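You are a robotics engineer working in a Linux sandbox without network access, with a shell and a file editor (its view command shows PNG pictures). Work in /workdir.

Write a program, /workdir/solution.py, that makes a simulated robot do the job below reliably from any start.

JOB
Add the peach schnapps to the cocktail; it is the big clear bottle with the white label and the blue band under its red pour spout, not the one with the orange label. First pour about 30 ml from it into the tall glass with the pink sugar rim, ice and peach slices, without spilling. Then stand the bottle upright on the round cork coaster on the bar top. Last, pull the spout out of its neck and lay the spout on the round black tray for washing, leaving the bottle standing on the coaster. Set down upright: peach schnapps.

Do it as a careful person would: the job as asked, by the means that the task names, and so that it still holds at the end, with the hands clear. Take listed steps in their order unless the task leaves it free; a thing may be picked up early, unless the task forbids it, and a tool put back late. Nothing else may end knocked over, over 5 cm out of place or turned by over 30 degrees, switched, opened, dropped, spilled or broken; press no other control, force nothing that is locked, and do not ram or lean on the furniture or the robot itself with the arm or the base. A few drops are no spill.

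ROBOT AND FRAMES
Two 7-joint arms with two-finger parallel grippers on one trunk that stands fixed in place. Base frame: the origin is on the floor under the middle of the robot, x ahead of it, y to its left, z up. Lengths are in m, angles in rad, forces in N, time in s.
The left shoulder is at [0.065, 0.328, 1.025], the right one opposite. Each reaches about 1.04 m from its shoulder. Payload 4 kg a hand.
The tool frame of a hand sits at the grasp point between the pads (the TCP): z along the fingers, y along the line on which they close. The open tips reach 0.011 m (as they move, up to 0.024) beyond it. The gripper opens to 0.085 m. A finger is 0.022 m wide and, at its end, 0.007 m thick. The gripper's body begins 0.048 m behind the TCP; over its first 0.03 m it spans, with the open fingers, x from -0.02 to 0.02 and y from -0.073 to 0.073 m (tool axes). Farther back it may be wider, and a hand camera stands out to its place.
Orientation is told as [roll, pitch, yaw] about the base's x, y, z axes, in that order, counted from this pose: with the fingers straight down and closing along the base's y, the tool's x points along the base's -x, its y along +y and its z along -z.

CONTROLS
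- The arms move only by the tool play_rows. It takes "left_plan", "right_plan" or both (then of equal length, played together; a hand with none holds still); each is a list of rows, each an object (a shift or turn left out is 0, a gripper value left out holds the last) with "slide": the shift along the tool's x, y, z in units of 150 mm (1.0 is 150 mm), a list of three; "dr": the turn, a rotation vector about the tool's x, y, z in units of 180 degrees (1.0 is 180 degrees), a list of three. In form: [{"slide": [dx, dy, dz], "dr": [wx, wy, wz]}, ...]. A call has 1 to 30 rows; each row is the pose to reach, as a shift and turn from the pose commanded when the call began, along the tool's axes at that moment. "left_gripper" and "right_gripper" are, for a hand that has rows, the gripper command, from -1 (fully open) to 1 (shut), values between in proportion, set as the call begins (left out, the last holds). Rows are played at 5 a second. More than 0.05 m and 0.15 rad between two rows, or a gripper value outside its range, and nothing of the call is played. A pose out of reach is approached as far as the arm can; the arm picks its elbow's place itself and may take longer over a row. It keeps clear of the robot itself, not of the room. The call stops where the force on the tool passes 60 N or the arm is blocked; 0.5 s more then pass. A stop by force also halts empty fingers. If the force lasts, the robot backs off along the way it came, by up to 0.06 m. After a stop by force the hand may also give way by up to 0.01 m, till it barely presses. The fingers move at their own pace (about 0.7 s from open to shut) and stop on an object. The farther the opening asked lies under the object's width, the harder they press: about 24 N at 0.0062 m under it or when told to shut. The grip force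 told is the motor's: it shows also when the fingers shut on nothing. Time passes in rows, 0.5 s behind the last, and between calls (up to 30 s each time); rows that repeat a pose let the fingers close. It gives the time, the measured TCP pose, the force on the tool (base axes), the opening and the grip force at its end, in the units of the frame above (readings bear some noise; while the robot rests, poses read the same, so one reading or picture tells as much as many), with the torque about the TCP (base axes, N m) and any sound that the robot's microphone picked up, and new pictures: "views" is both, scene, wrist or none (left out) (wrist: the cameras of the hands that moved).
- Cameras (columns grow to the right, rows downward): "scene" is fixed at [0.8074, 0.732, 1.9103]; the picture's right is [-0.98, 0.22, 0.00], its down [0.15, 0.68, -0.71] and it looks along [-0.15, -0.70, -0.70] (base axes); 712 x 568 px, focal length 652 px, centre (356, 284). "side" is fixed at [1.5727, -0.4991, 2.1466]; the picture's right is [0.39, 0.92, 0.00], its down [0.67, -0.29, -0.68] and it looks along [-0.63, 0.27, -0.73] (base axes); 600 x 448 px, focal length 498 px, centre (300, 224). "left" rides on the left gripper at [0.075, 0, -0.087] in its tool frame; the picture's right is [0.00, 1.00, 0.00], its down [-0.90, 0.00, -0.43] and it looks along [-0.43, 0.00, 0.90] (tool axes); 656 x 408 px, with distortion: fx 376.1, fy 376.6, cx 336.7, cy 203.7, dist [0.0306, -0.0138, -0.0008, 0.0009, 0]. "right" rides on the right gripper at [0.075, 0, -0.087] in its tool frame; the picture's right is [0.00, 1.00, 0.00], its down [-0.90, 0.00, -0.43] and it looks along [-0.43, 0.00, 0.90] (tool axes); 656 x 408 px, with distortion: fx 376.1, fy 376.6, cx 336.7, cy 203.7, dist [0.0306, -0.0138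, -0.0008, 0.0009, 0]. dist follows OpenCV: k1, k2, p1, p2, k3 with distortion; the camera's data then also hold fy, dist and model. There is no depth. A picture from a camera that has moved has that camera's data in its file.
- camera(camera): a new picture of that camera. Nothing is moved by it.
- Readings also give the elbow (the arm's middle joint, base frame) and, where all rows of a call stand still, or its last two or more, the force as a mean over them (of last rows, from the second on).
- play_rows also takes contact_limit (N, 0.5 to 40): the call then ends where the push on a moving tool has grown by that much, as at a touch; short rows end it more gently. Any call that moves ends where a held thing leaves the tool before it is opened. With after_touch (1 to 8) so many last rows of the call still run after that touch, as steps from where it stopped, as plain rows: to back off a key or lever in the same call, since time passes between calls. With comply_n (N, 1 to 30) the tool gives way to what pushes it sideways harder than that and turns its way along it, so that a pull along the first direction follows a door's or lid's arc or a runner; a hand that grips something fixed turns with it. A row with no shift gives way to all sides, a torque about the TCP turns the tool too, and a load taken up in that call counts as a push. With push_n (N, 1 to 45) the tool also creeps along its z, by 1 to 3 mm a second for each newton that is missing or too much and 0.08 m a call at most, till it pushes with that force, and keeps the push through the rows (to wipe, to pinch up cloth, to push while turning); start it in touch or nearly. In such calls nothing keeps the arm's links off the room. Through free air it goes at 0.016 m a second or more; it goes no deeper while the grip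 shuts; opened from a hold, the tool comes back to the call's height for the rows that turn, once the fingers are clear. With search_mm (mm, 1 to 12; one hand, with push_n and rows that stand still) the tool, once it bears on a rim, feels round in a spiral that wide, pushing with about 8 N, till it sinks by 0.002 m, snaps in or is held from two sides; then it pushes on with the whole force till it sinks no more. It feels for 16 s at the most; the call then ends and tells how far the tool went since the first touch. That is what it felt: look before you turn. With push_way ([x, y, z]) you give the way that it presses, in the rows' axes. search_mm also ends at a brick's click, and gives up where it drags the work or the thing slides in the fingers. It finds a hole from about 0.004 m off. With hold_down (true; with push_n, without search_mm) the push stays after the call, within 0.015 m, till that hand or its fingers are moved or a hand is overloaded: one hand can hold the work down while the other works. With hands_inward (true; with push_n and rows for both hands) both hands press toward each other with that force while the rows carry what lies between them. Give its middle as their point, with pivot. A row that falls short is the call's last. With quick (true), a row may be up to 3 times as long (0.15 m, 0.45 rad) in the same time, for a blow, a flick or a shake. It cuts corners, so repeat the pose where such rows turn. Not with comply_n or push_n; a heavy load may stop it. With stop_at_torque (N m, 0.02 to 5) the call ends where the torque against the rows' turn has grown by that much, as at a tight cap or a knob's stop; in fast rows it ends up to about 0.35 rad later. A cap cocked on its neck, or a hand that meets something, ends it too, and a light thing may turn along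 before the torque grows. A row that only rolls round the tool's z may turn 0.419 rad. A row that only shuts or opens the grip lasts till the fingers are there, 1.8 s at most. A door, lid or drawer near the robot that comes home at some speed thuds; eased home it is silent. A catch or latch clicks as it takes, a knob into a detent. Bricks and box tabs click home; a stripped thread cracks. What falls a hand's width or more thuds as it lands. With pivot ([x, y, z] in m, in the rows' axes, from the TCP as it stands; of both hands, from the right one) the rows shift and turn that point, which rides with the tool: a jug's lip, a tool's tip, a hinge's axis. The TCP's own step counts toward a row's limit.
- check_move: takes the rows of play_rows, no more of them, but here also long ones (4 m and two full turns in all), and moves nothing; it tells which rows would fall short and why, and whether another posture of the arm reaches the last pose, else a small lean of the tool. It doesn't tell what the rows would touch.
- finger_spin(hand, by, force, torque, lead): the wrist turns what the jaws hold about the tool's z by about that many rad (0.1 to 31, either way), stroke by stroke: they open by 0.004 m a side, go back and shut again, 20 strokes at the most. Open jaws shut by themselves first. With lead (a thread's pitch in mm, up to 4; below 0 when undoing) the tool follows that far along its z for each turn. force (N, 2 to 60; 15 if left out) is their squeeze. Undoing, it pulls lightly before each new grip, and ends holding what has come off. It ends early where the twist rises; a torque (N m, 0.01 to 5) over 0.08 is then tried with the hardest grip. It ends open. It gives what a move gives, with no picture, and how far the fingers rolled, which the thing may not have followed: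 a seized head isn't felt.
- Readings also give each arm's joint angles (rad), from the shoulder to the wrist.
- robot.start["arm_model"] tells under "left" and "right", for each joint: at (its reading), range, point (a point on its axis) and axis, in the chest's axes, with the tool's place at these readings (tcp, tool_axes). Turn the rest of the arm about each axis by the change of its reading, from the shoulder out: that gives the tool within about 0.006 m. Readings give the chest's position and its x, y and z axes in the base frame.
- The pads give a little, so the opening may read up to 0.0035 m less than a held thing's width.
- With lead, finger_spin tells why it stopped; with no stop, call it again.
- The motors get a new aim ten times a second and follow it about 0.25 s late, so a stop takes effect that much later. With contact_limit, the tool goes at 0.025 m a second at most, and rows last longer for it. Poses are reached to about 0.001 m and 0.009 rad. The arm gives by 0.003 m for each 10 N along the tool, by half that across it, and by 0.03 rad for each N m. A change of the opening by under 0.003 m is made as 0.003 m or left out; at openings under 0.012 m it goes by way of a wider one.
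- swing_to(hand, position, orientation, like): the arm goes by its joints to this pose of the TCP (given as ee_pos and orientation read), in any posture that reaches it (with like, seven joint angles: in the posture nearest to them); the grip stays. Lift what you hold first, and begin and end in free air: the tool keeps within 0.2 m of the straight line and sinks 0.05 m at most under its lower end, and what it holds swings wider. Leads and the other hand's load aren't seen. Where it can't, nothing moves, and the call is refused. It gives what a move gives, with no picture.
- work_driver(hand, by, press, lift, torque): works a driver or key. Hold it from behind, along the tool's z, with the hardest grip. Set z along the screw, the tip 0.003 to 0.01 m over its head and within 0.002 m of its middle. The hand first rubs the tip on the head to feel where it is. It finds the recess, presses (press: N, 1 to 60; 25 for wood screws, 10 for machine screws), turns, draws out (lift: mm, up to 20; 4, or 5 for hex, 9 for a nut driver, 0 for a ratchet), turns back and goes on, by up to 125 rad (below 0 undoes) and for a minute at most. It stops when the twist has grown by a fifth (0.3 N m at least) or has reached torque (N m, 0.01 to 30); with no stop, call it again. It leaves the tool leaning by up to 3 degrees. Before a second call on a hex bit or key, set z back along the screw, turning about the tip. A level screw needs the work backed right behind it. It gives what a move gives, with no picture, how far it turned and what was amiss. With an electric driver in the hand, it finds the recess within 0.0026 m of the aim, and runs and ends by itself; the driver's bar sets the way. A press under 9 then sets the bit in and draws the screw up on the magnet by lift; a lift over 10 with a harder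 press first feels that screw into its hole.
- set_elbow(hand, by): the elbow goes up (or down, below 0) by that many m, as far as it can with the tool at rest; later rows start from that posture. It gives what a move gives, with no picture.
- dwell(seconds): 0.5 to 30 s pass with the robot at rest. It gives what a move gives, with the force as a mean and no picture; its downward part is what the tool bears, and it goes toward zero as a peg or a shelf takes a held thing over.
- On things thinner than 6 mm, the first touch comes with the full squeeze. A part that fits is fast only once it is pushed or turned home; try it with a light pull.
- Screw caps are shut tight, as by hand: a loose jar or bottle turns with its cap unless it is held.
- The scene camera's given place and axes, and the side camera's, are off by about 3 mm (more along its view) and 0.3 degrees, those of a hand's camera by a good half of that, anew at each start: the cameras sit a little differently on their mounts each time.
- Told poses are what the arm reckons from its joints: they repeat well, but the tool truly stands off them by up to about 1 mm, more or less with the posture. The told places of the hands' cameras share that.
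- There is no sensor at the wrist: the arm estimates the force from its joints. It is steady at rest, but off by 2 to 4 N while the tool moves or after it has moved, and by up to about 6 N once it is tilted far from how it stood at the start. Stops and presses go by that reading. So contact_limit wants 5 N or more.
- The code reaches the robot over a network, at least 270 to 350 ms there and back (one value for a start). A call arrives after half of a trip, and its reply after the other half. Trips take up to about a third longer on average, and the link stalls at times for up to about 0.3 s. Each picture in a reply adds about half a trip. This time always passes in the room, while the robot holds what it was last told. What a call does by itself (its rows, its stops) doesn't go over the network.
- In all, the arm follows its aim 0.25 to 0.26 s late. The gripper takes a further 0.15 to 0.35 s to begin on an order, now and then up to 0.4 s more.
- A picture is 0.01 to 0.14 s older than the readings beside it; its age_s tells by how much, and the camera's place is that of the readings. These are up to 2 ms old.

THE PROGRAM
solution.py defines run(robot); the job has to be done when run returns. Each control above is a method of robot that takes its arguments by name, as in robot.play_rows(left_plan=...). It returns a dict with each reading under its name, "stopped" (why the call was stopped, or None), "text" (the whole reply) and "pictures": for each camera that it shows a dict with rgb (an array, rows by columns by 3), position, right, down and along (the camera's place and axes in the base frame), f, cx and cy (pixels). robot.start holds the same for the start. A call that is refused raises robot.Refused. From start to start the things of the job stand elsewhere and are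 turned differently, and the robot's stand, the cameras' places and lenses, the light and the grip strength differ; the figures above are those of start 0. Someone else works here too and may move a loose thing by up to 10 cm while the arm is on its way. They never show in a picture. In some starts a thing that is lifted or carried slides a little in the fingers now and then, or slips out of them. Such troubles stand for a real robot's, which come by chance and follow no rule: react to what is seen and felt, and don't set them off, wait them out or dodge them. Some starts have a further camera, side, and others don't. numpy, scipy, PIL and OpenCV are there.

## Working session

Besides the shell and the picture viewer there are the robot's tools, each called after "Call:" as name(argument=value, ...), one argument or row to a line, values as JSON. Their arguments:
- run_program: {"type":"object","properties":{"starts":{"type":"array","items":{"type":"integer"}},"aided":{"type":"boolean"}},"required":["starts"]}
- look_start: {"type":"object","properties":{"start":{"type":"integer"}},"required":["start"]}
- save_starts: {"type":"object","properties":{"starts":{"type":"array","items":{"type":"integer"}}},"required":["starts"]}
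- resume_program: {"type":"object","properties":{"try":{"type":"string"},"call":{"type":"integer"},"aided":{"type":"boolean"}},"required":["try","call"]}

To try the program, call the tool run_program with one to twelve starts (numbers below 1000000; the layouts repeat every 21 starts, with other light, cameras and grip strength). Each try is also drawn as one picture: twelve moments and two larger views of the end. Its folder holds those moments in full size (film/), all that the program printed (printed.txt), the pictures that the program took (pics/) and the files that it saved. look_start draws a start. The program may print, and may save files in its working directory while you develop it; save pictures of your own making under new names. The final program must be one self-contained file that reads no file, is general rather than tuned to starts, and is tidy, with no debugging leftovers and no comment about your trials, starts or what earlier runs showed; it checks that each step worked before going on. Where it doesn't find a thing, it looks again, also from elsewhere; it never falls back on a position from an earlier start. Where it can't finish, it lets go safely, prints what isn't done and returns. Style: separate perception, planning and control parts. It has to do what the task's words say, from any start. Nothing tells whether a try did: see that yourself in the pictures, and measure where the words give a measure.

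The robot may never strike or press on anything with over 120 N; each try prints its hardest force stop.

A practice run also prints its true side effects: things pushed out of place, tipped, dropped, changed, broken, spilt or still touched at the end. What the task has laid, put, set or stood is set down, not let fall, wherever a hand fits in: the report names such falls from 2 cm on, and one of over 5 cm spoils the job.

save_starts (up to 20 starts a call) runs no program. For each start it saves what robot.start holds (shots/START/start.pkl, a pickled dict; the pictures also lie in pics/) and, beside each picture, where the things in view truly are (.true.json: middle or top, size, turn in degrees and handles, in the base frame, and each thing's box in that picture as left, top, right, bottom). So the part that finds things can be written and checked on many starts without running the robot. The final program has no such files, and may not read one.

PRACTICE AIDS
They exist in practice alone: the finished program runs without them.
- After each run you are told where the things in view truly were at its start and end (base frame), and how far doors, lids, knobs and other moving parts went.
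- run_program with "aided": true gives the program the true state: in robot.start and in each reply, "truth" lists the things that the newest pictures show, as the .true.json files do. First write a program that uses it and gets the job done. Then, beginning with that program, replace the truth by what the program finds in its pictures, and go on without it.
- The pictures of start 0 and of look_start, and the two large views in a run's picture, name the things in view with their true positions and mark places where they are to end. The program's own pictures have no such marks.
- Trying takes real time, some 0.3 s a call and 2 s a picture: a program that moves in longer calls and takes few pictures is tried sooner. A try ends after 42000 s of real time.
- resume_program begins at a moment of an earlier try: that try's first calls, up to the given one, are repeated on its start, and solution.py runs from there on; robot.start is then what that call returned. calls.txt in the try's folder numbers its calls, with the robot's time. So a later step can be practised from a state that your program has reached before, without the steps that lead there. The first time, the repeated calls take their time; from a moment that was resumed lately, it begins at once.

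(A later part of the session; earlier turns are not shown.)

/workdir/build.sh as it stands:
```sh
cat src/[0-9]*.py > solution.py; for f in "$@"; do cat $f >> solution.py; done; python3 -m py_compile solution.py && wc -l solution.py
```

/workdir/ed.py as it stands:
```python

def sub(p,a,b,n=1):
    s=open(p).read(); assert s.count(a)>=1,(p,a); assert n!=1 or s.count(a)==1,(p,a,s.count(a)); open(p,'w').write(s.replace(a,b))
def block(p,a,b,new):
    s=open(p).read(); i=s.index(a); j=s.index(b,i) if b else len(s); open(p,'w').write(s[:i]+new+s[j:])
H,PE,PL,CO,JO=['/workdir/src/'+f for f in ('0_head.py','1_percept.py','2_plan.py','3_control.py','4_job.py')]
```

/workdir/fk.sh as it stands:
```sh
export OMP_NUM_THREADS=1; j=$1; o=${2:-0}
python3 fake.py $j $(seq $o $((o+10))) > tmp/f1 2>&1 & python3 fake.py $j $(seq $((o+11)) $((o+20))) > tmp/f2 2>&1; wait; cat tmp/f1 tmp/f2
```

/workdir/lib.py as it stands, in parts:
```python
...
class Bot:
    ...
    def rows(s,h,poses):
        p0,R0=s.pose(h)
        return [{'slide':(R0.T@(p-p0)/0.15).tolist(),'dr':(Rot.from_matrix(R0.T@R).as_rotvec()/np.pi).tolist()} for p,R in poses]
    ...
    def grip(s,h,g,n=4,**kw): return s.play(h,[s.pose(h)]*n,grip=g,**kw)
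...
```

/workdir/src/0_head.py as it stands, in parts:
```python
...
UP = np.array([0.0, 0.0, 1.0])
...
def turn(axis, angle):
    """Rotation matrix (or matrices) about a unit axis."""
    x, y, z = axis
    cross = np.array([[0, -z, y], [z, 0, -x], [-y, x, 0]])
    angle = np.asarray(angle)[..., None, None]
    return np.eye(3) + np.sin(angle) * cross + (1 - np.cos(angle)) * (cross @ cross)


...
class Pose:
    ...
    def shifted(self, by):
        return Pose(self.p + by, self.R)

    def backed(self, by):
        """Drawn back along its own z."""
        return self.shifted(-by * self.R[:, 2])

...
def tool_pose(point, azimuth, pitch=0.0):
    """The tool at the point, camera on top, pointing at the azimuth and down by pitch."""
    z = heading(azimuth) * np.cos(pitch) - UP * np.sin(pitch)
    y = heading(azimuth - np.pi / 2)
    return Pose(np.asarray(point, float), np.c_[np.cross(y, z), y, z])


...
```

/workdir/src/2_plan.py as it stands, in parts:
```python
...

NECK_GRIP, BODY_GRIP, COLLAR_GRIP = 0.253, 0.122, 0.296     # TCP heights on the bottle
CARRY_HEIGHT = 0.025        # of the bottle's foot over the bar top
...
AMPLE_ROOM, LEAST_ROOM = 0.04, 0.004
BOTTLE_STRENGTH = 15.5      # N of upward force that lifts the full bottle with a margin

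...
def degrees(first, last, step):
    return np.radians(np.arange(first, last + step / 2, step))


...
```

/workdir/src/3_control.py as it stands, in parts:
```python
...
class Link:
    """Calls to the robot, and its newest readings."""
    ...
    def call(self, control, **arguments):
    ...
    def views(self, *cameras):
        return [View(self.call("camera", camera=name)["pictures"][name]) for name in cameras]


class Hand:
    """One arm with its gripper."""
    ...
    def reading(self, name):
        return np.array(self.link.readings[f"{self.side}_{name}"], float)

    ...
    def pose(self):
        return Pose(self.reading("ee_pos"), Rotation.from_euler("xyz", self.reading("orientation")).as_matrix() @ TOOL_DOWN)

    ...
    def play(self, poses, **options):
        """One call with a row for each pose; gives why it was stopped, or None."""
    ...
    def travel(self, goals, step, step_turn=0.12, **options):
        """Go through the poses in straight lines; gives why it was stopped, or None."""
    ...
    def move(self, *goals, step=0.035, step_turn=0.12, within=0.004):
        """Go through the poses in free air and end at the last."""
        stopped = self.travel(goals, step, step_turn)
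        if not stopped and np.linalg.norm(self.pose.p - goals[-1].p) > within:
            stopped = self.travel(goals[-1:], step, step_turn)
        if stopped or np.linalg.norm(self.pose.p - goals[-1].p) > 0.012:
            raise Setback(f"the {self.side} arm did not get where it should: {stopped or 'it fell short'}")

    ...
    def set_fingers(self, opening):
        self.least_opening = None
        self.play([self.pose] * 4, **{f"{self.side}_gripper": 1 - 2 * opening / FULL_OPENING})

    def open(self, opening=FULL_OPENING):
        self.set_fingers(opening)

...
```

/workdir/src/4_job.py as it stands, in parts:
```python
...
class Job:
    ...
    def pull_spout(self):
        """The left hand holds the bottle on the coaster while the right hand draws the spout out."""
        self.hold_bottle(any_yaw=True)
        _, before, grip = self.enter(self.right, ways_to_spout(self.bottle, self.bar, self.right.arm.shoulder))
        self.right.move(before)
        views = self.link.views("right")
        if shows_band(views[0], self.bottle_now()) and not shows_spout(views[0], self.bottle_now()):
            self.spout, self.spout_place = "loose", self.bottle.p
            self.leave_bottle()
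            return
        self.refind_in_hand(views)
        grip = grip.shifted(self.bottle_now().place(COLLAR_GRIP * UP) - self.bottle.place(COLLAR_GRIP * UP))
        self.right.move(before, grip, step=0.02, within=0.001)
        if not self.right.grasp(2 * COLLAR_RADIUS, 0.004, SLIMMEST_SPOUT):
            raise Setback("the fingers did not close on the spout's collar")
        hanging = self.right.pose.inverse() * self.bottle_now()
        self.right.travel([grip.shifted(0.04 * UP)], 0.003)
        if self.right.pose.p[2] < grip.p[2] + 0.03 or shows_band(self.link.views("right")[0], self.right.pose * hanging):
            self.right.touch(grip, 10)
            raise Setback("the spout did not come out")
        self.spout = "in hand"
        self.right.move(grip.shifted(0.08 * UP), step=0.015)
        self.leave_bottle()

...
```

View /workdir/runs/020_start146/film.png

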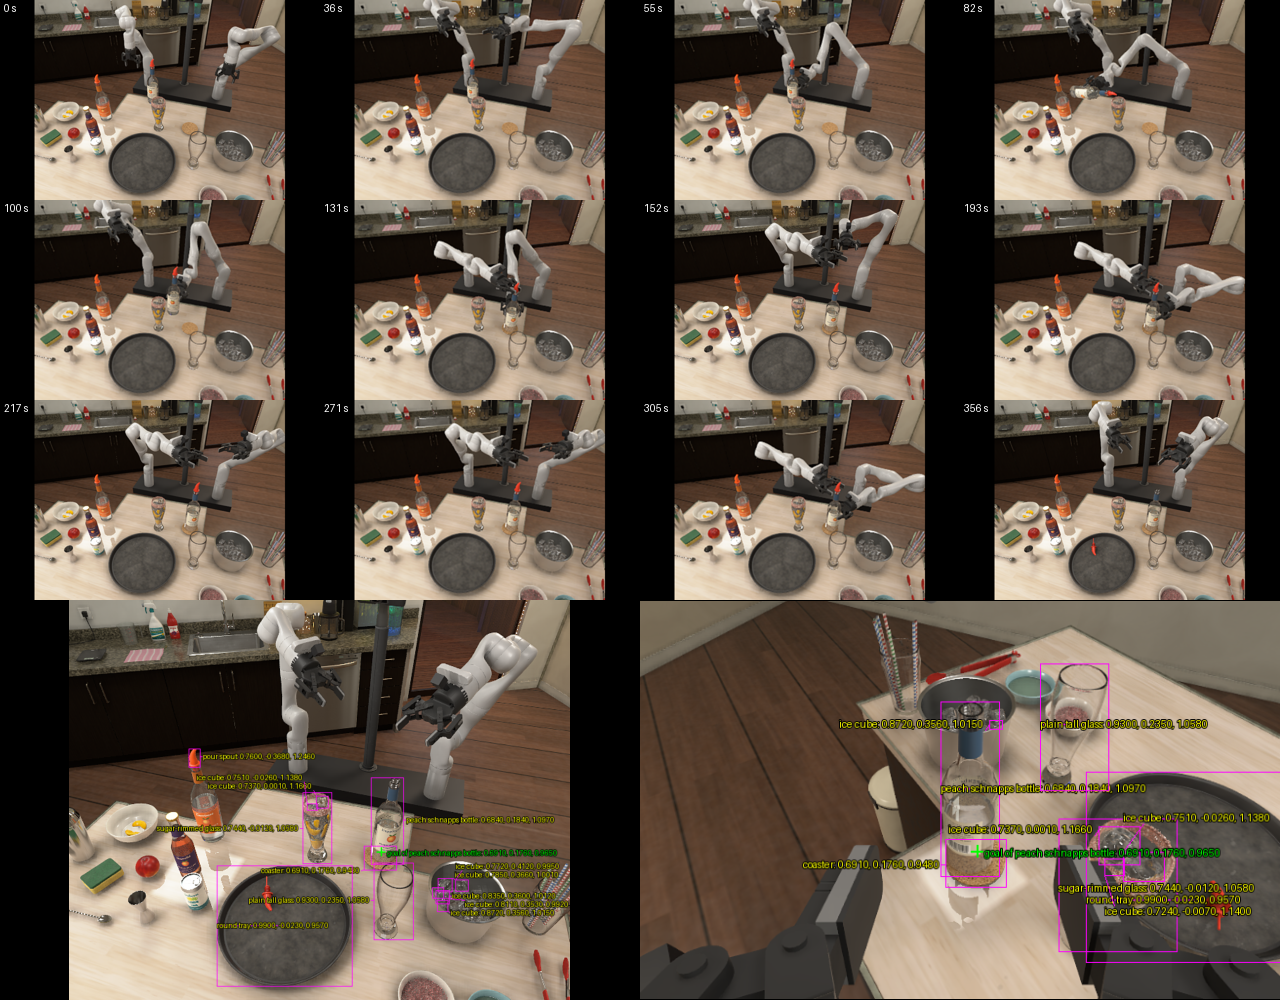

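```bash
cd /workdir && sed -n 64,74p runs/020_start146/calls.txt | cut -c1-150; grep -n "fit_held" runs/020_start146/log.txt | tail -4; grep -h "o 0.028" runs/020_start146/log.txt runs/014_start76/log.txt| head -3 | cut -c1-200; ls runs/020_start146/pics/*right.png | tail -22 | xargs -n1 basename | tr '\n' ' '
```

```text
64 122.6 s swing_to
65 123.7 s play_rows
66 125.7 s play_rows
67 126.0 s camera
68 128.6 s play_rows
69 131.2 s play_rows
70 134.9 s play_rows
71 135.2 s camera
72 137.4 s play_rows
73 140.0 s play_rows
74 141.7 s play_rows
93:  > fit_held_bottle [-0.1213, 0.0, -0.0007] axis [1.0, 0.0051, 0.0019] spout [0.0054, -0.9805, -0.1964]
140:  > fit_held_bottle [-0.1207, 0.0, -0.0003] axis [1.0, -0.0048, 0.0028] spout [0.0005, -0.4206, -0.9072]
187:  > fit_held_bottle [-0.1223, 0.0, -0.0012] axis [1.0, 0.0, 0.0065] spout [0.0059, -0.4226, -0.9063]
233:  > fit_held_bottle [-0.1223, 0.0, -0.0005] axis [1.0, -0.0054, 0.0025] spout [0.0, -0.4094, -0.9123]
77 play_ r 4 t 159.2 [0.5039, 0.0376, 1.248] q [-0.76, 0.64, -1.71, 1.95, -0.49, -0.11, 1.12] e 1.3669 F [-3.0, -2.0, -0.6] o 0.0289 32.2   
78 play_ r 14 t 162.8 [0.5037, 0.0371, 1.2888] q [-0.83, 0.54, -1.73, 1.85, -0.52, 0.03, 1.07] e 1.389 F [-3.3, -0.9, -1.6] o 0.0289 32.1   
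80 play_ r 3 t 164.9 [0.5042, 0.0377, 1.3286] q [-0.89, 0.44, -1.72, 1.74, -0.65, 0.18, 1.11] e 1.407 F [-3.1, -0.9, -1.1] o 0.0289 31.7   
083_right.png 088_right.png 098_right.png 109_right.png 113_right.png 116_right.png 124_right.png 130_right.png 140_right.png 149_right.png 153_right.png 156_right.png 164_right.png 169_right.png 178_right.png 187_right.png 190_right.png 193_right.png 201_right.png 207_right.png 227_right.png 232_right.png 
```

```bash
cd /workdir && python3 - <<'E'
from PIL import Image
ims=[Image.open(f'runs/020_start146/pics/{n}_right.png').convert('RGB').crop((250,100,420,330)).resize((340,460),Image.LANCZOS) for n in ('083','124','164','201')]
ims2=[Image.open(f'runs/020_start146/pics/{n}_right.png').convert('RGB').crop((230,178,444,408)).resize((340,365),Image.LANCZOS) for n in ('088','130','169','207')]
o=Image.new('RGB',(1360,825))
for k,i in enumerate(ims): o.paste(i,(340*k,0))
for k,i in enumerate(ims2): o.paste(i,(340*k,460))
o.save('tmp/o.png')
E
```

```text
(no output)
```

View /workdir/tmp/o.png

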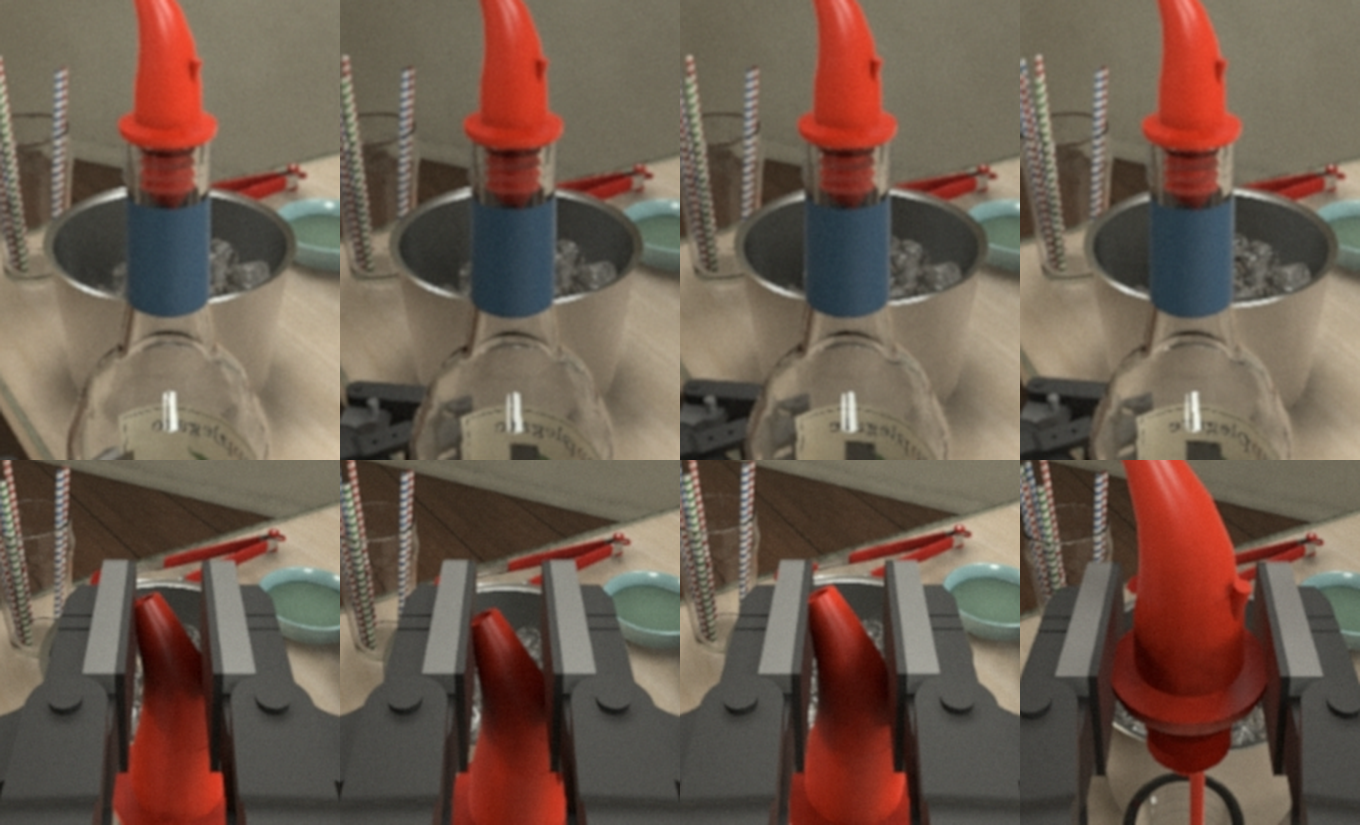

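```bash
cd /workdir && cat > x3.py <<'E'

def _setup(robot):
    link = Link.__new__(Link); link.robot, link.readings = robot, robot.start
    hs = []
    for side in ("left", "right"):
        h = Hand.__new__(Hand); h.link, h.side, h.least_opening = link, side, None; hs.append(h)
    link.call("dwell", seconds=0.5)
    return link, hs[0], hs[1]

def run(robot):
    link, left, right = _setup(robot)
    g0 = right.pose            # at the grip pose, open
    az = right.azimuth
    centre = g0.p + 0.004 * g0.R[:, 2]
    for depth, dz, pitch, daz in VARIANTS:
        g = tool_pose(centre + dz * UP, az + daz, pitch).backed(depth)
        right.move(g, step=0.01, within=0.0007); right.move(g, step=0.01, within=0.0007)
        right.set_fingers(0.0)
        o, gf = right.reading("opening"), right.reading("grip_force")
        f0, z0, out = right.load, right.pose.p[2], []
        for i in range(7):
            right.play([right.pose.shifted(SIGN * 0.0008 * k * UP) for k in (1, 2, 3)])
            out.append((round(1000 * (right.pose.p[2] - z0), 1), round(right.load - f0, 1), float(right.reading("opening"))))
        print((depth, dz, pitch, daz), "o", o, gf, "F", [float(f) for _, f, _ in out], "z", out[-1][0], "o", out[-1][2])
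        right.open(0.05)
E
cat > x3v.py <<'E'
SIGN=-1
VARIANTS=[(0.004,0,0,0),(0.012,0,0,0),(-0.006,0,0,0),(0.017,0,0,0),(0.004,0,0,0.13),(0.004,0,0,0.26),(0.004,0,0.3,0),(0.004,0.003,0,0),(0.004,0,0,0)]
E
bash build.sh x3.py x3v.py
```

```text
1720 solution.py
```

Call:
resume_program(
  try="020_start146",
  call=68,
)

```text
start 146: the program ran to its end; ended at 302 s after 114 calls; force stops 0; side effects: schnapps is still touched; picture: runs/021_start146/film.png
truly, at the start (base frame, m): peach schnapps bottle middle [0.509, -0.128, 1.091], turned 82.0 degrees; sugar-rimmed glass middle [0.744, -0.012, 1.058], turned 90.0 degrees; coaster middle [0.69, 0.175, 0.948], turned 34.0 degrees; round tray middle [0.99, -0.023, 0.957], turned -179.0 degrees; pour spout middle [0.509, -0.128, 1.252], turned 82.0 degrees; peach vodka bottle middle [0.76, -0.368, 1.088], turned 114.0 degrees; pour spout middle [0.76, -0.368, 1.246], turned 114.0 degrees; ice cube middle [0.772, 0.412, 0.995], turned 94.0 degrees; ice cube middle [0.785, 0.366, 1.001], turned 48.0 degrees
truly, at the end (base frame, m): peach schnapps bottle middle [0.691, 0.175, 1.097], turned 115.0 degrees; sugar-rimmed glass middle [0.744, -0.012, 1.058], turned 90.0 degrees; coaster middle [0.689, 0.176, 0.948], turned 34.0 degrees; round tray middle [0.99, -0.023, 0.957], turned -179.0 degrees; pour spout middle [0.691, 0.175, 1.258], turned 115.0 degrees; ice cube middle [0.737, 0.001, 1.166], turned 97.0 degrees; ice cube middle [0.751, -0.026, 1.138], turned 88.0 degrees; ice cube middle [0.785, 0.366, 1.001], turned 48.0 degrees; ice cube middle [0.811, 0.353, 0.992], turned 108.0 degrees; ice cube middle [0.835, 0.36, 1.012], turned 84.0 degrees; plain tall glass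 middle [0.93, 0.235, 1.058], turned 90.0 degrees; ice cube middle [0.814, 0.387, 0.993], turned 106.0 degrees; ice cube middle [0.772, 0.412, 0.995], turned 94.0 degrees; ice cube middle [0.872, 0.356, 1.015], turned 123.0 degrees; ice cube middle [0.804, 0.417, 0.994], turned -135.0 degrees; ice cube middle [0.836, 0.4, 0.965], turned -102.0 degrees
truly, parts that move: scored flap turns from 0 (shut) to 80 (open) degrees: 0 at the start, 0 to 0 on the way, 0 at the end; ring pull turns from 0 (shut) to 85 (open) degrees: -0 at the start, -0 to -0 on the way, -0 at the end
(0.004, 0, 0, 0) o 0.03 25.1 F [-5.0, -7.1, -10.0, -12.5, -15.0, -18.0, -20.6] z -0.3 o 0.03
(0.012, 0, 0, 0) o 0.03 25.0 F [-2.5, -5.7, -7.7, -11.4, -12.4, -14.8, -18.4] z -0.3 o 0.03
(-0.006, 0, 0, 0) o 0.0296 25.0 F [-2.2, -5.4, -7.8, -10.2, -13.5, -15.9, -17.4] z -0.1 o 0.0296
(0.017, 0, 0, 0) o 0.0304 24.4 F [-2.9, -5.3, -8.4, -10.5, -13.5, -16.6, -19.0] z -0.6 o 0.0304
(0.004, 0, 0, 0.13) o 0.03 24.6 F [-2.4, -6.3, -9.6, -12.5, -14.2, -17.8, -19.5] z -0.1 o 0.03
(0.004, 0, 0, 0.26) o 0.03 24.2 F [-3.9, -5.8, -7.8, -11.8, -14.9, -18.7, -20.1] z 0.0 o 0.03
(0.004, 0, 0.3, 0) o 0.0296 25.0 F [-2.2, -3.8, -6.4, -8.2, -11.9, -13.2, -15.9] z 0.0 o 0.0296
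(0.004, 0.003, 0, 0) o 0.03 24.7 F [-3.4, -5.2, -7.9, -11.5, -15.0, -17.4, -19.7] z -0.1 o 0.03
(0.004, 0, 0, 0) o 0.03 24.5 F [-2.9, -5.9, -8.7, -11.4, -13.6, -15.7, -19.0] z 0.0 o 0.03
```

```bash
cd /workdir && python3 - <<'E'
from ed import *
sub('x3.py',"for i in range(7):","for i in range(10):")
sub('x3.py',"SIGN * 0.0008 * k * UP","SIGN * (0.005 if i == 0 else 0.001) * k * UP")
sub('x3.py',"        print((depth","            if abs(out[-1][0]) > 5: break\n        print((depth")
sub('x3.py','"z", out[-1][0]','"z", [float(z) for z, _, _ in out[-4:]]')
sub('x3.py',"        right.open(0.05)","        right.play([right.pose.shifted(0.004 * k * UP) for k in range(1, 6)]); right.open(0.05)")
E
bash build.sh x3.py x3v.py
```

```text
1721 solution.py
```

Call:
resume_program(
  try="020_start146",
  call=68,
)

```text
start 146: the program ran to its end; ended at 291 s after 108 calls; force stops 0; side effects: schnapps is still touched; picture: runs/022_start146/film.png
truly, at the start (base frame, m): peach schnapps bottle middle [0.509, -0.128, 1.091], turned 82.0 degrees; sugar-rimmed glass middle [0.744, -0.012, 1.058], turned 90.0 degrees; coaster middle [0.69, 0.175, 0.948], turned 34.0 degrees; round tray middle [0.99, -0.023, 0.957], turned -179.0 degrees; pour spout middle [0.509, -0.128, 1.252], turned 82.0 degrees; peach vodka bottle middle [0.76, -0.368, 1.088], turned 114.0 degrees; pour spout middle [0.76, -0.368, 1.246], turned 114.0 degrees; ice cube middle [0.772, 0.412, 0.995], turned 94.0 degrees; ice cube middle [0.785, 0.366, 1.001], turned 48.0 degrees
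truly, at the end (base frame, m): peach schnapps bottle middle [0.69, 0.175, 1.097], turned 115.0 degrees; sugar-rimmed glass middle [0.744, -0.012, 1.058], turned 90.0 degrees; coaster middle [0.687, 0.175, 0.948], turned 35.0 degrees; round tray middle [0.99, -0.023, 0.957], turned -179.0 degrees; pour spout middle [0.69, 0.175, 1.258], turned 115.0 degrees; ice cube middle [0.737, 0.001, 1.166], turned 97.0 degrees; ice cube middle [0.751, -0.026, 1.138], turned 88.0 degrees; ice cube middle [0.785, 0.366, 1.001], turned 48.0 degrees; ice cube middle [0.811, 0.353, 0.992], turned 108.0 degrees; ice cube middle [0.835, 0.36, 1.012], turned 84.0 degrees; plain tall glass middle [0.93, 0.235, 1.058], turned 90.0 degrees; ice cube middle [0.814, 0.387, 0.993], turned 106.0 degrees; ice cube middle [0.772, 0.412, 0.995], turned 94.0 degrees; ice cube middle [0.872, 0.356, 1.015], turned 123.0 degrees; ice cube middle [0.804, 0.417, 0.994], turned -135.0 degrees; ice cube middle [0.836, 0.4, 0.965], turned -102.0 degrees
(0.004, 0, 0, 0) o 0.03 25.1 F [-17.7, -20.0, -23.4, -24.6, -26.3] z [0.0, -0.1, -3.0, -5.2] o 0.03
(0.012, 0, 0, 0) o 0.03 25.0 F [-16.8, -20.5, -23.6, -24.9, -24.9, -25.8] z [-0.5, -2.1, -4.4, -8.5] o 0.03
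(-0.006, 0, 0, 0) o 0.0296 24.3 F [-19.4, -20.9, -24.2, -25.0, -24.2] z [0.0, -0.1, -2.3, -5.7] o 0.0296
(0.017, 0, 0, 0) o 0.0304 24.5 F [-17.6, -19.7, -24.2, -25.1, -24.7] z [-0.5, -0.7, -2.0, -5.5] o 0.0304
(0.004, 0, 0, 0.13) o 0.03 24.6 F [-16.3, -18.8, -22.4, -26.7, -26.2, -25.7] z [-0.5, -0.7, -3.5, -6.2] o 0.03
(0.004, 0, 0, 0.26) o 0.03 24.8 F [-16.2, -20.0, -24.2, -27.4, -29.6, -29.3] z [-0.2, -0.7, -3.8, -6.6] o 0.03
(0.004, 0, 0.3, 0) o 0.03 24.6 F [-13.0, -15.8, -18.1, -21.2, -23.9, -24.8, -24.6] z [-0.4, -0.7, -3.2, -6.6] o 0.03
(0.004, 0.003, 0, 0) o 0.03 25.2 F [-16.8, -20.3, -25.0, -24.3, -24.7, -25.4] z [-0.4, -2.5, -4.7, -8.1] o 0.03
(0.004, 0, 0, 0) o 0.03 25.1 F [-14.7, -18.1, -20.9, -25.0, -25.6, -26.3] z [-0.4, -0.8, -3.6, -7.0] o 0.03
```

```bash
cd /workdir
grep -h "play_ l 4" runs/014_*/log.txt runs/013_*/log.txt | grep -o " o 0.02[0-9]* [0-9.]*" | awk '{print $2}' | sort | uniq -c
cat > x4.py <<'E'

def _setup(robot):
    link = Link.__new__(Link); link.robot, link.readings = robot, robot.start
    hs = []
    for side in ("left", "right"):
        h = Hand.__new__(Hand); h.link, h.side, h.least_opening = link, side, None; hs.append(h)
    link.call("dwell", seconds=0.5)
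    return link, hs[0], hs[1]

def run(robot):
    link, left, right = _setup(robot)
    g0 = right.pose            # at the grip pose, open
    az = right.azimuth
    centre = g0.p + 0.004 * g0.R[:, 2]
    def st(name): print(name, "z", round(1000 * (right.pose.p[2] - centre[2]), 1), "F", right.reading("contact_force"), "o", right.reading("opening"), right.reading("grip_force"), "L", round(left.pose.p[2], 4))
    g = tool_pose(centre - 0.019 * UP, az, 0.0).backed(0.004)
    right.move(g, step=0.01, within=0.0007); right.move(g, step=0.01, within=0.0007)
    right.set_fingers(0.0); st("shut")
    w = right.reading("opening")
    link.views("right")
    right.open(w + 0.006); st("open")
    right.open(w + 0.0006); st("loose")
    for i in range(9):
        right.play([right.pose.shifted(0.002 * k * UP) for k in (1, 2, 3)]); st("pull")
        if right.pose.p[2] > centre[2] + 0.004: break
    link.views("right")
    right.set_fingers(0.0); st("shut")
    link.views("right")
E
bash build.sh x4.py
```

```text
      4 0.0296
      1 0.0299
1721 solution.py
```

Call:
resume_program(
  try="020_start146",
  call=68,
)

```text
start 146: the program ran to its end; ended at 150 s after 16 calls; force stops 0; side effects: schnapps is still touched; schnapps/cap is still touched; picture: runs/023_start146/film.png
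truly, at the start (base frame, m): peach schnapps bottle middle [0.509, -0.128, 1.091], turned 82.0 degrees; sugar-rimmed glass middle [0.744, -0.012, 1.058], turned 90.0 degrees; coaster middle [0.69, 0.175, 0.948], turned 34.0 degrees; round tray middle [0.99, -0.023, 0.957], turned -179.0 degrees; pour spout middle [0.509, -0.128, 1.252], turned 82.0 degrees; peach vodka bottle middle [0.76, -0.368, 1.088], turned 114.0 degrees; pour spout middle [0.76, -0.368, 1.246], turned 114.0 degrees; ice cube middle [0.772, 0.412, 0.995], turned 94.0 degrees; ice cube middle [0.785, 0.366, 1.001], turned 48.0 degrees
truly, at the end (base frame, m): peach schnapps bottle middle [0.691, 0.176, 1.097], turned 114.0 degrees; sugar-rimmed glass middle [0.744, -0.012, 1.058], turned 90.0 degrees; coaster middle [0.691, 0.175, 0.948], turned 34.0 degrees; round tray middle [0.99, -0.023, 0.957], turned -179.0 degrees; pour spout middle [0.692, 0.176, 1.258], turned 114.0 degrees; ice cube middle [0.737, 0.001, 1.166], turned 97.0 degrees; ice cube middle [0.751, -0.026, 1.138], turned 88.0 degrees; ice cube middle [0.785, 0.366, 1.001], turned 48.0 degrees; ice cube middle [0.811, 0.353, 0.992], turned 108.0 degrees; ice cube middle [0.835, 0.36, 1.012], turned 84.0 degrees; plain tall glass middle [0.93, 0.235, 1.058], turned 90.0 degrees; ice cube middle [0.814, 0.387, 0.993], turned 106.0 degrees; ice cube middle [0.772, 0.412, 0.995], turned 94.0 degrees; ice cube middle [0.872, 0.356, 1.015], turned 123.0 degrees; ice cube middle [0.804, 0.417, 0.994], turned -135.0 degrees; ice cube middle [0.836, 0.4, 0.965], turned -102.0 degrees
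shut z -19.3 F [ 0.4 -0.6  1.3] o 0.0284 24.8 L 1.0735
open z -19.3 F [ 1.5 -2.8  1.8] o 0.0348 0.1 L 1.0735
loose z -19.0 F [ 0.4 -1.5  2.5] o 0.0296 1.2 L 1.0735
pull z -16.3 F [ 0.3 -1.5 -5.4] o 0.0292 1.0 L 1.0738
pull z -12.6 F [  0.8  -0.4 -15.5] o 0.0292 0.3 L 1.0769
pull z -9.9 F [  2.    0.9 -20.1] o 0.0292 0.7 L 1.0795
pull z 17.2 F [ 0.  -1.8  4.2] o 0.0288 0.1 L 1.0728
shut z 9.8 F [ 0.2 -3.   6.4] o 0.0204 24.8 L 1.0728
```

```bash
cd /workdir
python3 - <<'E'
s=open('x4.py').read()
head=s[:s.index("    g = tool_pose(centre - 0.019")]
open('x4h.py','w').write(head)
open('x5.py','w').write(head+'''    g = tool_pose(centre - 0.002 * UP, az, 0.0).backed(0.004)
    right.move(g, step=0.01, within=0.0007); right.move(g, step=0.01, within=0.0007)
    right.set_fingers(0.0); st("shut")
    link.views("right")
    def about(pose, a, dz=0.0):
        return Pose(centre + turn(UP, a) @ (pose.p - centre) + dz * UP, turn(UP, a) @ pose.R)
    def st2(n):
        st(n); print("   az", round(np.degrees(right.azimuth - az), 1), "T", right.reading("ft_torque"), "TL", left.reading("ft_torque"))
    p = right.pose; right.play([about(p, 0.05 * k) for k in range(1, 7)]); st2("twist")
    link.views("right")
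    p = right.pose; right.play([about(p, -0.05 * k, 0.001 * k) for k in range(1, 11)]); st2("twist back, pull 10")
    link.views("right")
    p = right.pose; right.play([about(p, 0.05 * k, 0.0007 * k) for k in range(1, 11)]); st2("twist, pull 17")
    link.views("right")
    p = right.pose; right.play([about(p, -0.05 * k, 0.0005 * k) for k in range(1, 11)]); st2("twist, pull 22")
    link.views("right")
''')
E
bash build.sh x5.py
```

```text
1724 solution.py
```

Call:
resume_program(
  try="020_start146",
  call=68,
)

```text
start 146: the program ran to its end; ended at 147 s after 13 calls; force stops 0; side effects: schnapps is still touched; schnapps/cap is still touched; picture: runs/024_start146/film.png
truly, at the start (base frame, m): peach schnapps bottle middle [0.509, -0.128, 1.091], turned 82.0 degrees; sugar-rimmed glass middle [0.744, -0.012, 1.058], turned 90.0 degrees; coaster middle [0.69, 0.175, 0.948], turned 34.0 degrees; round tray middle [0.99, -0.023, 0.957], turned -179.0 degrees; pour spout middle [0.509, -0.128, 1.252], turned 82.0 degrees; peach vodka bottle middle [0.76, -0.368, 1.088], turned 114.0 degrees; pour spout middle [0.76, -0.368, 1.246], turned 114.0 degrees; ice cube middle [0.772, 0.412, 0.995], turned 94.0 degrees; ice cube middle [0.785, 0.366, 1.001], turned 48.0 degrees
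truly, at the end (base frame, m): peach schnapps bottle middle [0.691, 0.175, 1.098], turned 113.0 degrees; sugar-rimmed glass middle [0.744, -0.012, 1.058], turned 90.0 degrees; coaster middle [0.689, 0.175, 0.948], turned 34.0 degrees; round tray middle [0.99, -0.023, 0.957], turned -179.0 degrees; pour spout middle [0.695, 0.176, 1.259], turned 113.0 degrees; ice cube middle [0.737, 0.001, 1.166], turned 97.0 degrees; ice cube middle [0.751, -0.026, 1.138], turned 88.0 degrees; ice cube middle [0.785, 0.366, 1.001], turned 48.0 degrees; ice cube middle [0.811, 0.353, 0.992], turned 108.0 degrees; ice cube middle [0.835, 0.36, 1.012], turned 84.0 degrees; plain tall glass middle [0.93, 0.235, 1.058], turned 90.0 degrees; ice cube middle [0.814, 0.387, 0.993], turned 106.0 degrees; ice cube middle [0.772, 0.412, 0.995], turned 94.0 degrees; ice cube middle [0.872, 0.356, 1.015], turned 123.0 degrees; ice cube middle [0.804, 0.417, 0.994], turned -135.0 degrees; ice cube middle [0.836, 0.4, 0.965], turned -102.0 degrees
shut z -1.6 F [ 0.8 -0.3  1.6] o 0.03 24.9 L 1.0735
twist z -1.8 F [1.2 0.6 1.7] o 0.03 24.9 L 1.0737
   az 16.7 T [-0.59  0.34 -0.02] TL [-0.24  0.09  0.79]
twist back, pull 10 z 2.8 F [  0.7  -1.1 -12.3] o 0.0296 24.5 L 1.0756
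   az -10.8 T [-0.67  0.54  0.82] TL [0.08 0.02 0.16]
twist, pull 17 z 9.1 F [ -0.2   0.5 -16.2] o 0.03 24.6 L 1.0774
   az 16.7 T [-0.52  0.27 -0.18] TL [-0.03  0.22  0.69]
twist, pull 22 z 19.0 F [ 3.4 -1.1 -4.6] o 0.0196 24.3 L 1.0733
   az -10.8 T [-0.69 -0.12  0.47] TL [ 0.   -0.34  0.3 ]
```

```bash
cd /workdir
python3 - <<'E'
head=open('x4h.py').read()
open('x6.py','w').write(head+'''    for depth in (-0.012, -0.017, -0.022, -0.027):
        g = tool_pose(centre - 0.003 * UP, az, 0.0).backed(depth)
        right.move(g, step=0.005, within=0.0007); right.move(g, step=0.01, within=0.0007)
        right.set_fingers(0.0); st(f"shut {depth}")
        link.views("right")
        f0, z0, out = right.load, right.pose.p[2], []
        for i in range(9):
            right.play([right.pose.shifted(-(0.005 if i == 0 else 0.0013) * k * UP) for k in (1, 2, 3)])
            out.append((round(1000 * (right.pose.p[2] - z0), 1), round(right.load - f0, 1)))
            if abs(out[-1][0]) > 5: break
        print("   F", [float(f) for _, f in out], "z", [float(z) for z, _ in out[-3:]], right.reading("opening"), "fwd", round(1000 * (right.pose.p - g.p) @ g.R[:, 2], 1))
        right.play([right.pose.shifted(0.004 * k * UP) for k in range(1, 6)]); right.open(0.06)
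''')
E
bash build.sh x6.py
```

```text
1720 solution.py
```

Call:
resume_program(
  try="020_start146",
  call=68,
)

```text
start 146: the program ran to its end; ended at 200 s after 47 calls; force stops 0; side effects: schnapps is still touched; picture: runs/025_start146/film.png
truly, at the start (base frame, m): peach schnapps bottle middle [0.509, -0.128, 1.091], turned 82.0 degrees; sugar-rimmed glass middle [0.744, -0.012, 1.058], turned 90.0 degrees; coaster middle [0.69, 0.175, 0.948], turned 34.0 degrees; round tray middle [0.99, -0.023, 0.957], turned -179.0 degrees; pour spout middle [0.509, -0.128, 1.252], turned 82.0 degrees; peach vodka bottle middle [0.76, -0.368, 1.088], turned 114.0 degrees; pour spout middle [0.76, -0.368, 1.246], turned 114.0 degrees; ice cube middle [0.772, 0.412, 0.995], turned 94.0 degrees; ice cube middle [0.785, 0.366, 1.001], turned 48.0 degrees
truly, at the end (base frame, m): peach schnapps bottle middle [0.695, 0.172, 1.099], turned 115.0 degrees; sugar-rimmed glass middle [0.744, -0.012, 1.058], turned 90.0 degrees; coaster middle [0.685, 0.175, 0.948], turned 34.0 degrees; round tray middle [0.99, -0.023, 0.957], turned -179.0 degrees; pour spout middle [0.69, 0.17, 1.26], turned 115.0 degrees; ice cube middle [0.737, 0.001, 1.166], turned 97.0 degrees; ice cube middle [0.751, -0.026, 1.138], turned 88.0 degrees; ice cube middle [0.785, 0.366, 1.001], turned 48.0 degrees; ice cube middle [0.811, 0.353, 0.992], turned 108.0 degrees; ice cube middle [0.835, 0.36, 1.012], turned 84.0 degrees; plain tall glass middle [0.93, 0.235, 1.058], turned 90.0 degrees; ice cube middle [0.814, 0.387, 0.993], turned 106.0 degrees; ice cube middle [0.872, 0.356, 1.015], turned 123.0 degrees; ice cube middle [0.772, 0.412, 0.995],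 turned 94.0 degrees; ice cube middle [0.804, 0.417, 0.994], turned -135.0 degrees; ice cube middle [0.836, 0.4, 0.965], turned -102.0 degrees
shut -0.012 z -2.8 F [-0.7 -0.3  1.7] o 0.0296 24.5 L 1.0735
   F [-17.0, -21.4, -25.9, -26.7, -26.9] z [-1.4, -4.8, -8.1] 0.0296 fwd -1.4
shut -0.017 z -3.3 F [1.8 0.  1.3] o 0.032 19.1 L 1.0735
   F [-16.5, -20.8, -20.0] z [0.4, -1.3, -6.4] 0.032 fwd -0.9
shut -0.022 z -2.9 F [ 1.3 -0.4  0. ] o 0.03 12.4 L 1.0741
   F [-15.1, -18.3, -23.1, -26.8, -32.0, -36.2, -40.5, -3.7, -7.8] z [-4.0, -4.7, -4.6] 0.0276 fwd -3.2
shut -0.027 z -3.0 F [ 0.4 -0.2  1.6] o 0.0316 11.7 L 1.0754
   F [-14.8, -17.4, -18.7] z [-2.8, -2.9, -6.3] 0.0304 fwd -1.8
```

```bash
cd /workdir
python3 - <<'E'
head=open('x4h.py').read()
open('x7.py','w').write(head+'''    for opening, rows, quick in ((0.0288, [0.045], False), (0.0288, [0.07], True), (0.0, [0.045], False), (0.0, [0.07], True)):
        g = tool_pose(centre - 0.005 * UP, az, 0.0).backed(0.004)
        right.move(g, step=0.01, within=0.0007); right.move(g, step=0.01, within=0.0007)
        right.set_fingers(opening); st(f"shut {opening} {rows}")
        right.play([right.pose.shifted(z * UP) for z in rows + rows[-1:]], **({"quick": True} if quick else {})); st("pulled")
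        link.views("right")
        if right.reading("opening") > 0.026 and right.reading("grip_force") > 5: break
        right.open(0.06)
''')
E
bash build.sh x7.py
```

```text
1716 solution.py
```

Call:
resume_program(
  try="020_start146",
  call=68,
)

```text
start 146: the program ran to its end; ended at 160 s after 21 calls; force stops 0; side effects: schnapps is still touched; schnapps/cap is still touched; picture: runs/026_start146/film.png
truly, at the start (base frame, m): peach schnapps bottle middle [0.509, -0.128, 1.091], turned 82.0 degrees; sugar-rimmed glass middle [0.744, -0.012, 1.058], turned 90.0 degrees; coaster middle [0.69, 0.175, 0.948], turned 34.0 degrees; round tray middle [0.99, -0.023, 0.957], turned -179.0 degrees; pour spout middle [0.509, -0.128, 1.252], turned 82.0 degrees; peach vodka bottle middle [0.76, -0.368, 1.088], turned 114.0 degrees; pour spout middle [0.76, -0.368, 1.246], turned 114.0 degrees; ice cube middle [0.772, 0.412, 0.995], turned 94.0 degrees; ice cube middle [0.785, 0.366, 1.001], turned 48.0 degrees
truly, at the end (base frame, m): peach schnapps bottle middle [0.69, 0.175, 1.097], turned 114.0 degrees; sugar-rimmed glass middle [0.744, -0.012, 1.058], turned 90.0 degrees; coaster middle [0.692, 0.175, 0.948], turned 35.0 degrees; round tray middle [0.99, -0.023, 0.957], turned -179.0 degrees; pour spout middle [0.692, 0.175, 1.302], turned 114.0 degrees; ice cube middle [0.737, 0.001, 1.166], turned 97.0 degrees; ice cube middle [0.751, -0.026, 1.138], turned 88.0 degrees; ice cube middle [0.785, 0.366, 1.001], turned 48.0 degrees; ice cube middle [0.811, 0.353, 0.992], turned 108.0 degrees; ice cube middle [0.835, 0.36, 1.012], turned 84.0 degrees; plain tall glass middle [0.93, 0.235, 1.058], turned 90.0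 degrees; ice cube middle [0.814, 0.387, 0.993], turned 106.0 degrees; ice cube middle [0.772, 0.412, 0.995], turned 94.0 degrees; ice cube middle [0.872, 0.356, 1.015], turned 123.0 degrees; ice cube middle [0.804, 0.417, 0.994], turned -135.0 degrees; ice cube middle [0.836, 0.4, 0.965], turned -102.0 degrees
shut 0.0288 [0.045] z -5.3 F [ 1.8 -1.7 -0.2] o 0.03 1.2 L 1.0735
pulled z 39.3 F [ 0.4 -2.7  2.6] o 0.0292 0.1 L 1.0734
shut 0.0288 [0.07] z -5.2 F [-1.  -0.1  1.2] o 0.03 0.9 L 1.0735
pulled z 65.4 F [ 1.3 -3.6  1.2] o 0.0292 0.1 L 1.0733
shut 0.0 [0.045] z -4.8 F [-1.8 -1.3  1.2] o 0.03 25.0 L 1.0734
pulled z 38.5 F [-0.6 -2.3  1.8] o 0.03 24.1 L 1.0723
```

```bash
cd /workdir && python3 - <<'E'
head=open('x4h.py').read()
open('x7.py','w').write(head+'''    for opening, rows, quick in ((0.0275, [0.045], False), (0.0275, [0.07], True), (0.0265, [0.045], False), (0.0265, [0.07], True), (0.0255, [0.045], False), (0.0255, [0.07], True), (0.0245, [0.045], False)):
        g = tool_pose(centre - 0.005 * UP, az, 0.0).backed(0.004)
        right.move(g, step=0.01, within=0.0007); right.move(g, step=0.01, within=0.0007)
        right.set_fingers(opening); st(f"shut {opening} {rows}")
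        right.play([right.pose.shifted(z * UP) for z in rows + rows[-1:]], **({"quick": True} if quick else {})); st("pulled")
        link.views("right")
        if right.reading("opening") > 0.0293 and right.reading("grip_force") > 3: break
        right.open(0.06)
''')
E
bash build.sh x7.py
```

```text
1716 solution.py
```

Call:
resume_program(
  try="020_start146",
  call=68,
)

```text
start 146: the program ran to its end; ended at 139 s after 8 calls; force stops 0; side effects: schnapps is still touched; schnapps/cap is still touched; picture: runs/027_start146/film.png
truly, at the start (base frame, m): peach schnapps bottle middle [0.509, -0.128, 1.091], turned 82.0 degrees; sugar-rimmed glass middle [0.744, -0.012, 1.058], turned 90.0 degrees; coaster middle [0.69, 0.175, 0.948], turned 34.0 degrees; round tray middle [0.99, -0.023, 0.957], turned -179.0 degrees; pour spout middle [0.509, -0.128, 1.252], turned 82.0 degrees; peach vodka bottle middle [0.76, -0.368, 1.088], turned 114.0 degrees; pour spout middle [0.76, -0.368, 1.246], turned 114.0 degrees; ice cube middle [0.772, 0.412, 0.995], turned 94.0 degrees; ice cube middle [0.785, 0.366, 1.001], turned 48.0 degrees
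truly, at the end (base frame, m): peach schnapps bottle middle [0.689, 0.175, 1.097], turned 114.0 degrees; sugar-rimmed glass middle [0.744, -0.012, 1.058], turned 90.0 degrees; coaster middle [0.69, 0.175, 0.948], turned 34.0 degrees; round tray middle [0.99, -0.023, 0.957], turned -179.0 degrees; pour spout middle [0.691, 0.175, 1.299], turned 113.0 degrees; ice cube middle [0.737, 0.001, 1.166], turned 97.0 degrees; ice cube middle [0.751, -0.026, 1.138], turned 88.0 degrees; ice cube middle [0.785, 0.366, 1.001], turned 48.0 degrees; ice cube middle [0.811, 0.353, 0.992], turned 108.0 degrees; ice cube middle [0.835, 0.36, 1.012], turned 84.0 degrees; plain tall glass middle [0.93, 0.235, 1.058], turned 90.0 degrees; ice cube middle [0.814, 0.387, 0.993], turned 106.0 degrees; ice cube middle [0.772, 0.412, 0.995], turned 94.0 degrees; ice cube middle [0.872, 0.356, 1.015], turned 123.0 degrees; ice cube middle [0.804, 0.417, 0.994], turned -135.0 degrees; ice cube middle [0.836, 0.4, 0.965], turned -102.0 degrees
shut 0.0275 [0.045] z -5.3 F [ 0.9 -0.8 -0.2] o 0.03 18.2 L 1.0735
pulled z 38.7 F [ 0.7 -2.5  2.9] o 0.03 18.4 L 1.0725
```

```bash
cd /workdir
sed -i 's/in ((0.0275.*False)):/in ((0.0283, [0.045], False), (0.0283, [0.07], True), (0.0279, [0.045], False), (0.0279, [0.07], True), (0.0275, [0.045], False), (0.0275, [0.07], True)):/; s/centre - 0.005 \* UP/centre - 0.003 * UP/' x7.py && bash build.sh x7.py
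```

```text
1716 solution.py
```

Call:
resume_program(
  try="020_start146",
  call=68,
)

```text
start 146: the program ran to its end; ended at 139 s after 8 calls; force stops 0; side effects: schnapps is still touched; schnapps/cap is still touched; picture: runs/028_start146/film.png
truly, at the start (base frame, m): peach schnapps bottle middle [0.509, -0.128, 1.091], turned 82.0 degrees; sugar-rimmed glass middle [0.744, -0.012, 1.058], turned 90.0 degrees; coaster middle [0.69, 0.175, 0.948], turned 34.0 degrees; round tray middle [0.99, -0.023, 0.957], turned -179.0 degrees; pour spout middle [0.509, -0.128, 1.252], turned 82.0 degrees; peach vodka bottle middle [0.76, -0.368, 1.088], turned 114.0 degrees; pour spout middle [0.76, -0.368, 1.246], turned 114.0 degrees; ice cube middle [0.772, 0.412, 0.995], turned 94.0 degrees; ice cube middle [0.785, 0.366, 1.001], turned 48.0 degrees
truly, at the end (base frame, m): peach schnapps bottle middle [0.69, 0.176, 1.097], turned 114.0 degrees; sugar-rimmed glass middle [0.744, -0.012, 1.058], turned 90.0 degrees; coaster middle [0.691, 0.175, 0.948], turned 35.0 degrees; round tray middle [0.99, -0.023, 0.957], turned -179.0 degrees; pour spout middle [0.691, 0.175, 1.302], turned 113.0 degrees; ice cube middle [0.737, 0.001, 1.166], turned 97.0 degrees; ice cube middle [0.751, -0.026, 1.138], turned 88.0 degrees; ice cube middle [0.785, 0.366, 1.001], turned 48.0 degrees; ice cube middle [0.811, 0.353, 0.992], turned 108.0 degrees; ice cube middle [0.835, 0.36, 1.012], turned 84.0 degrees; plain tall glass middle [0.93, 0.235, 1.058], turned 90.0 degrees; ice cube middle [0.814, 0.387, 0.993], turned 106.0 degrees; ice cube middle [0.772, 0.412, 0.995], turned 94.0 degrees; ice cube middle [0.872, 0.356, 1.015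], turned 123.0 degrees; ice cube middle [0.804, 0.417, 0.994], turned -135.0 degrees; ice cube middle [0.836, 0.4, 0.965], turned -102.0 degrees
shut 0.0283 [0.045] z -3.3 F [2.2 0.1 1.1] o 0.03 24.5 L 1.0735
pulled z 40.5 F [ 1.3 -2.9  1.5] o 0.03 23.4 L 1.0725
```

```bash
cd /workdir && python3 - <<'E'
from ed import *
sub(PL,"NECK_GRIP, BODY_GRIP, COLLAR_GRIP = 0.253, 0.122, 0.296 ","NECK_GRIP, BODY_GRIP, COLLAR_GRIP = 0.253, 0.122, 0.293 ")
sub(PL,"BOTTLE_STRENGTH = 15.5 ","TUG = 0.045                 # the spout is drawn this far in one brisk row, so that the pads do not creep off\nBOTTLE_STRENGTH = 15.5 ")
sub(JO,"        self.right.travel([grip.shifted(0.04 * UP)], 0.003)\n","        self.right.play([self.right.pose.shifted(TUG * UP)] * 2)\n")
sub(JO,'        self.right.move(grip.shifted(0.08 * UP), step=0.015)','        self.right.move(grip.shifted(0.085 * UP), step=0.015)')
E
bash build.sh dev_tail.py && bash fk.sh 0 0 | grep -c " ok "
```

```text
1740 solution.py
21
```

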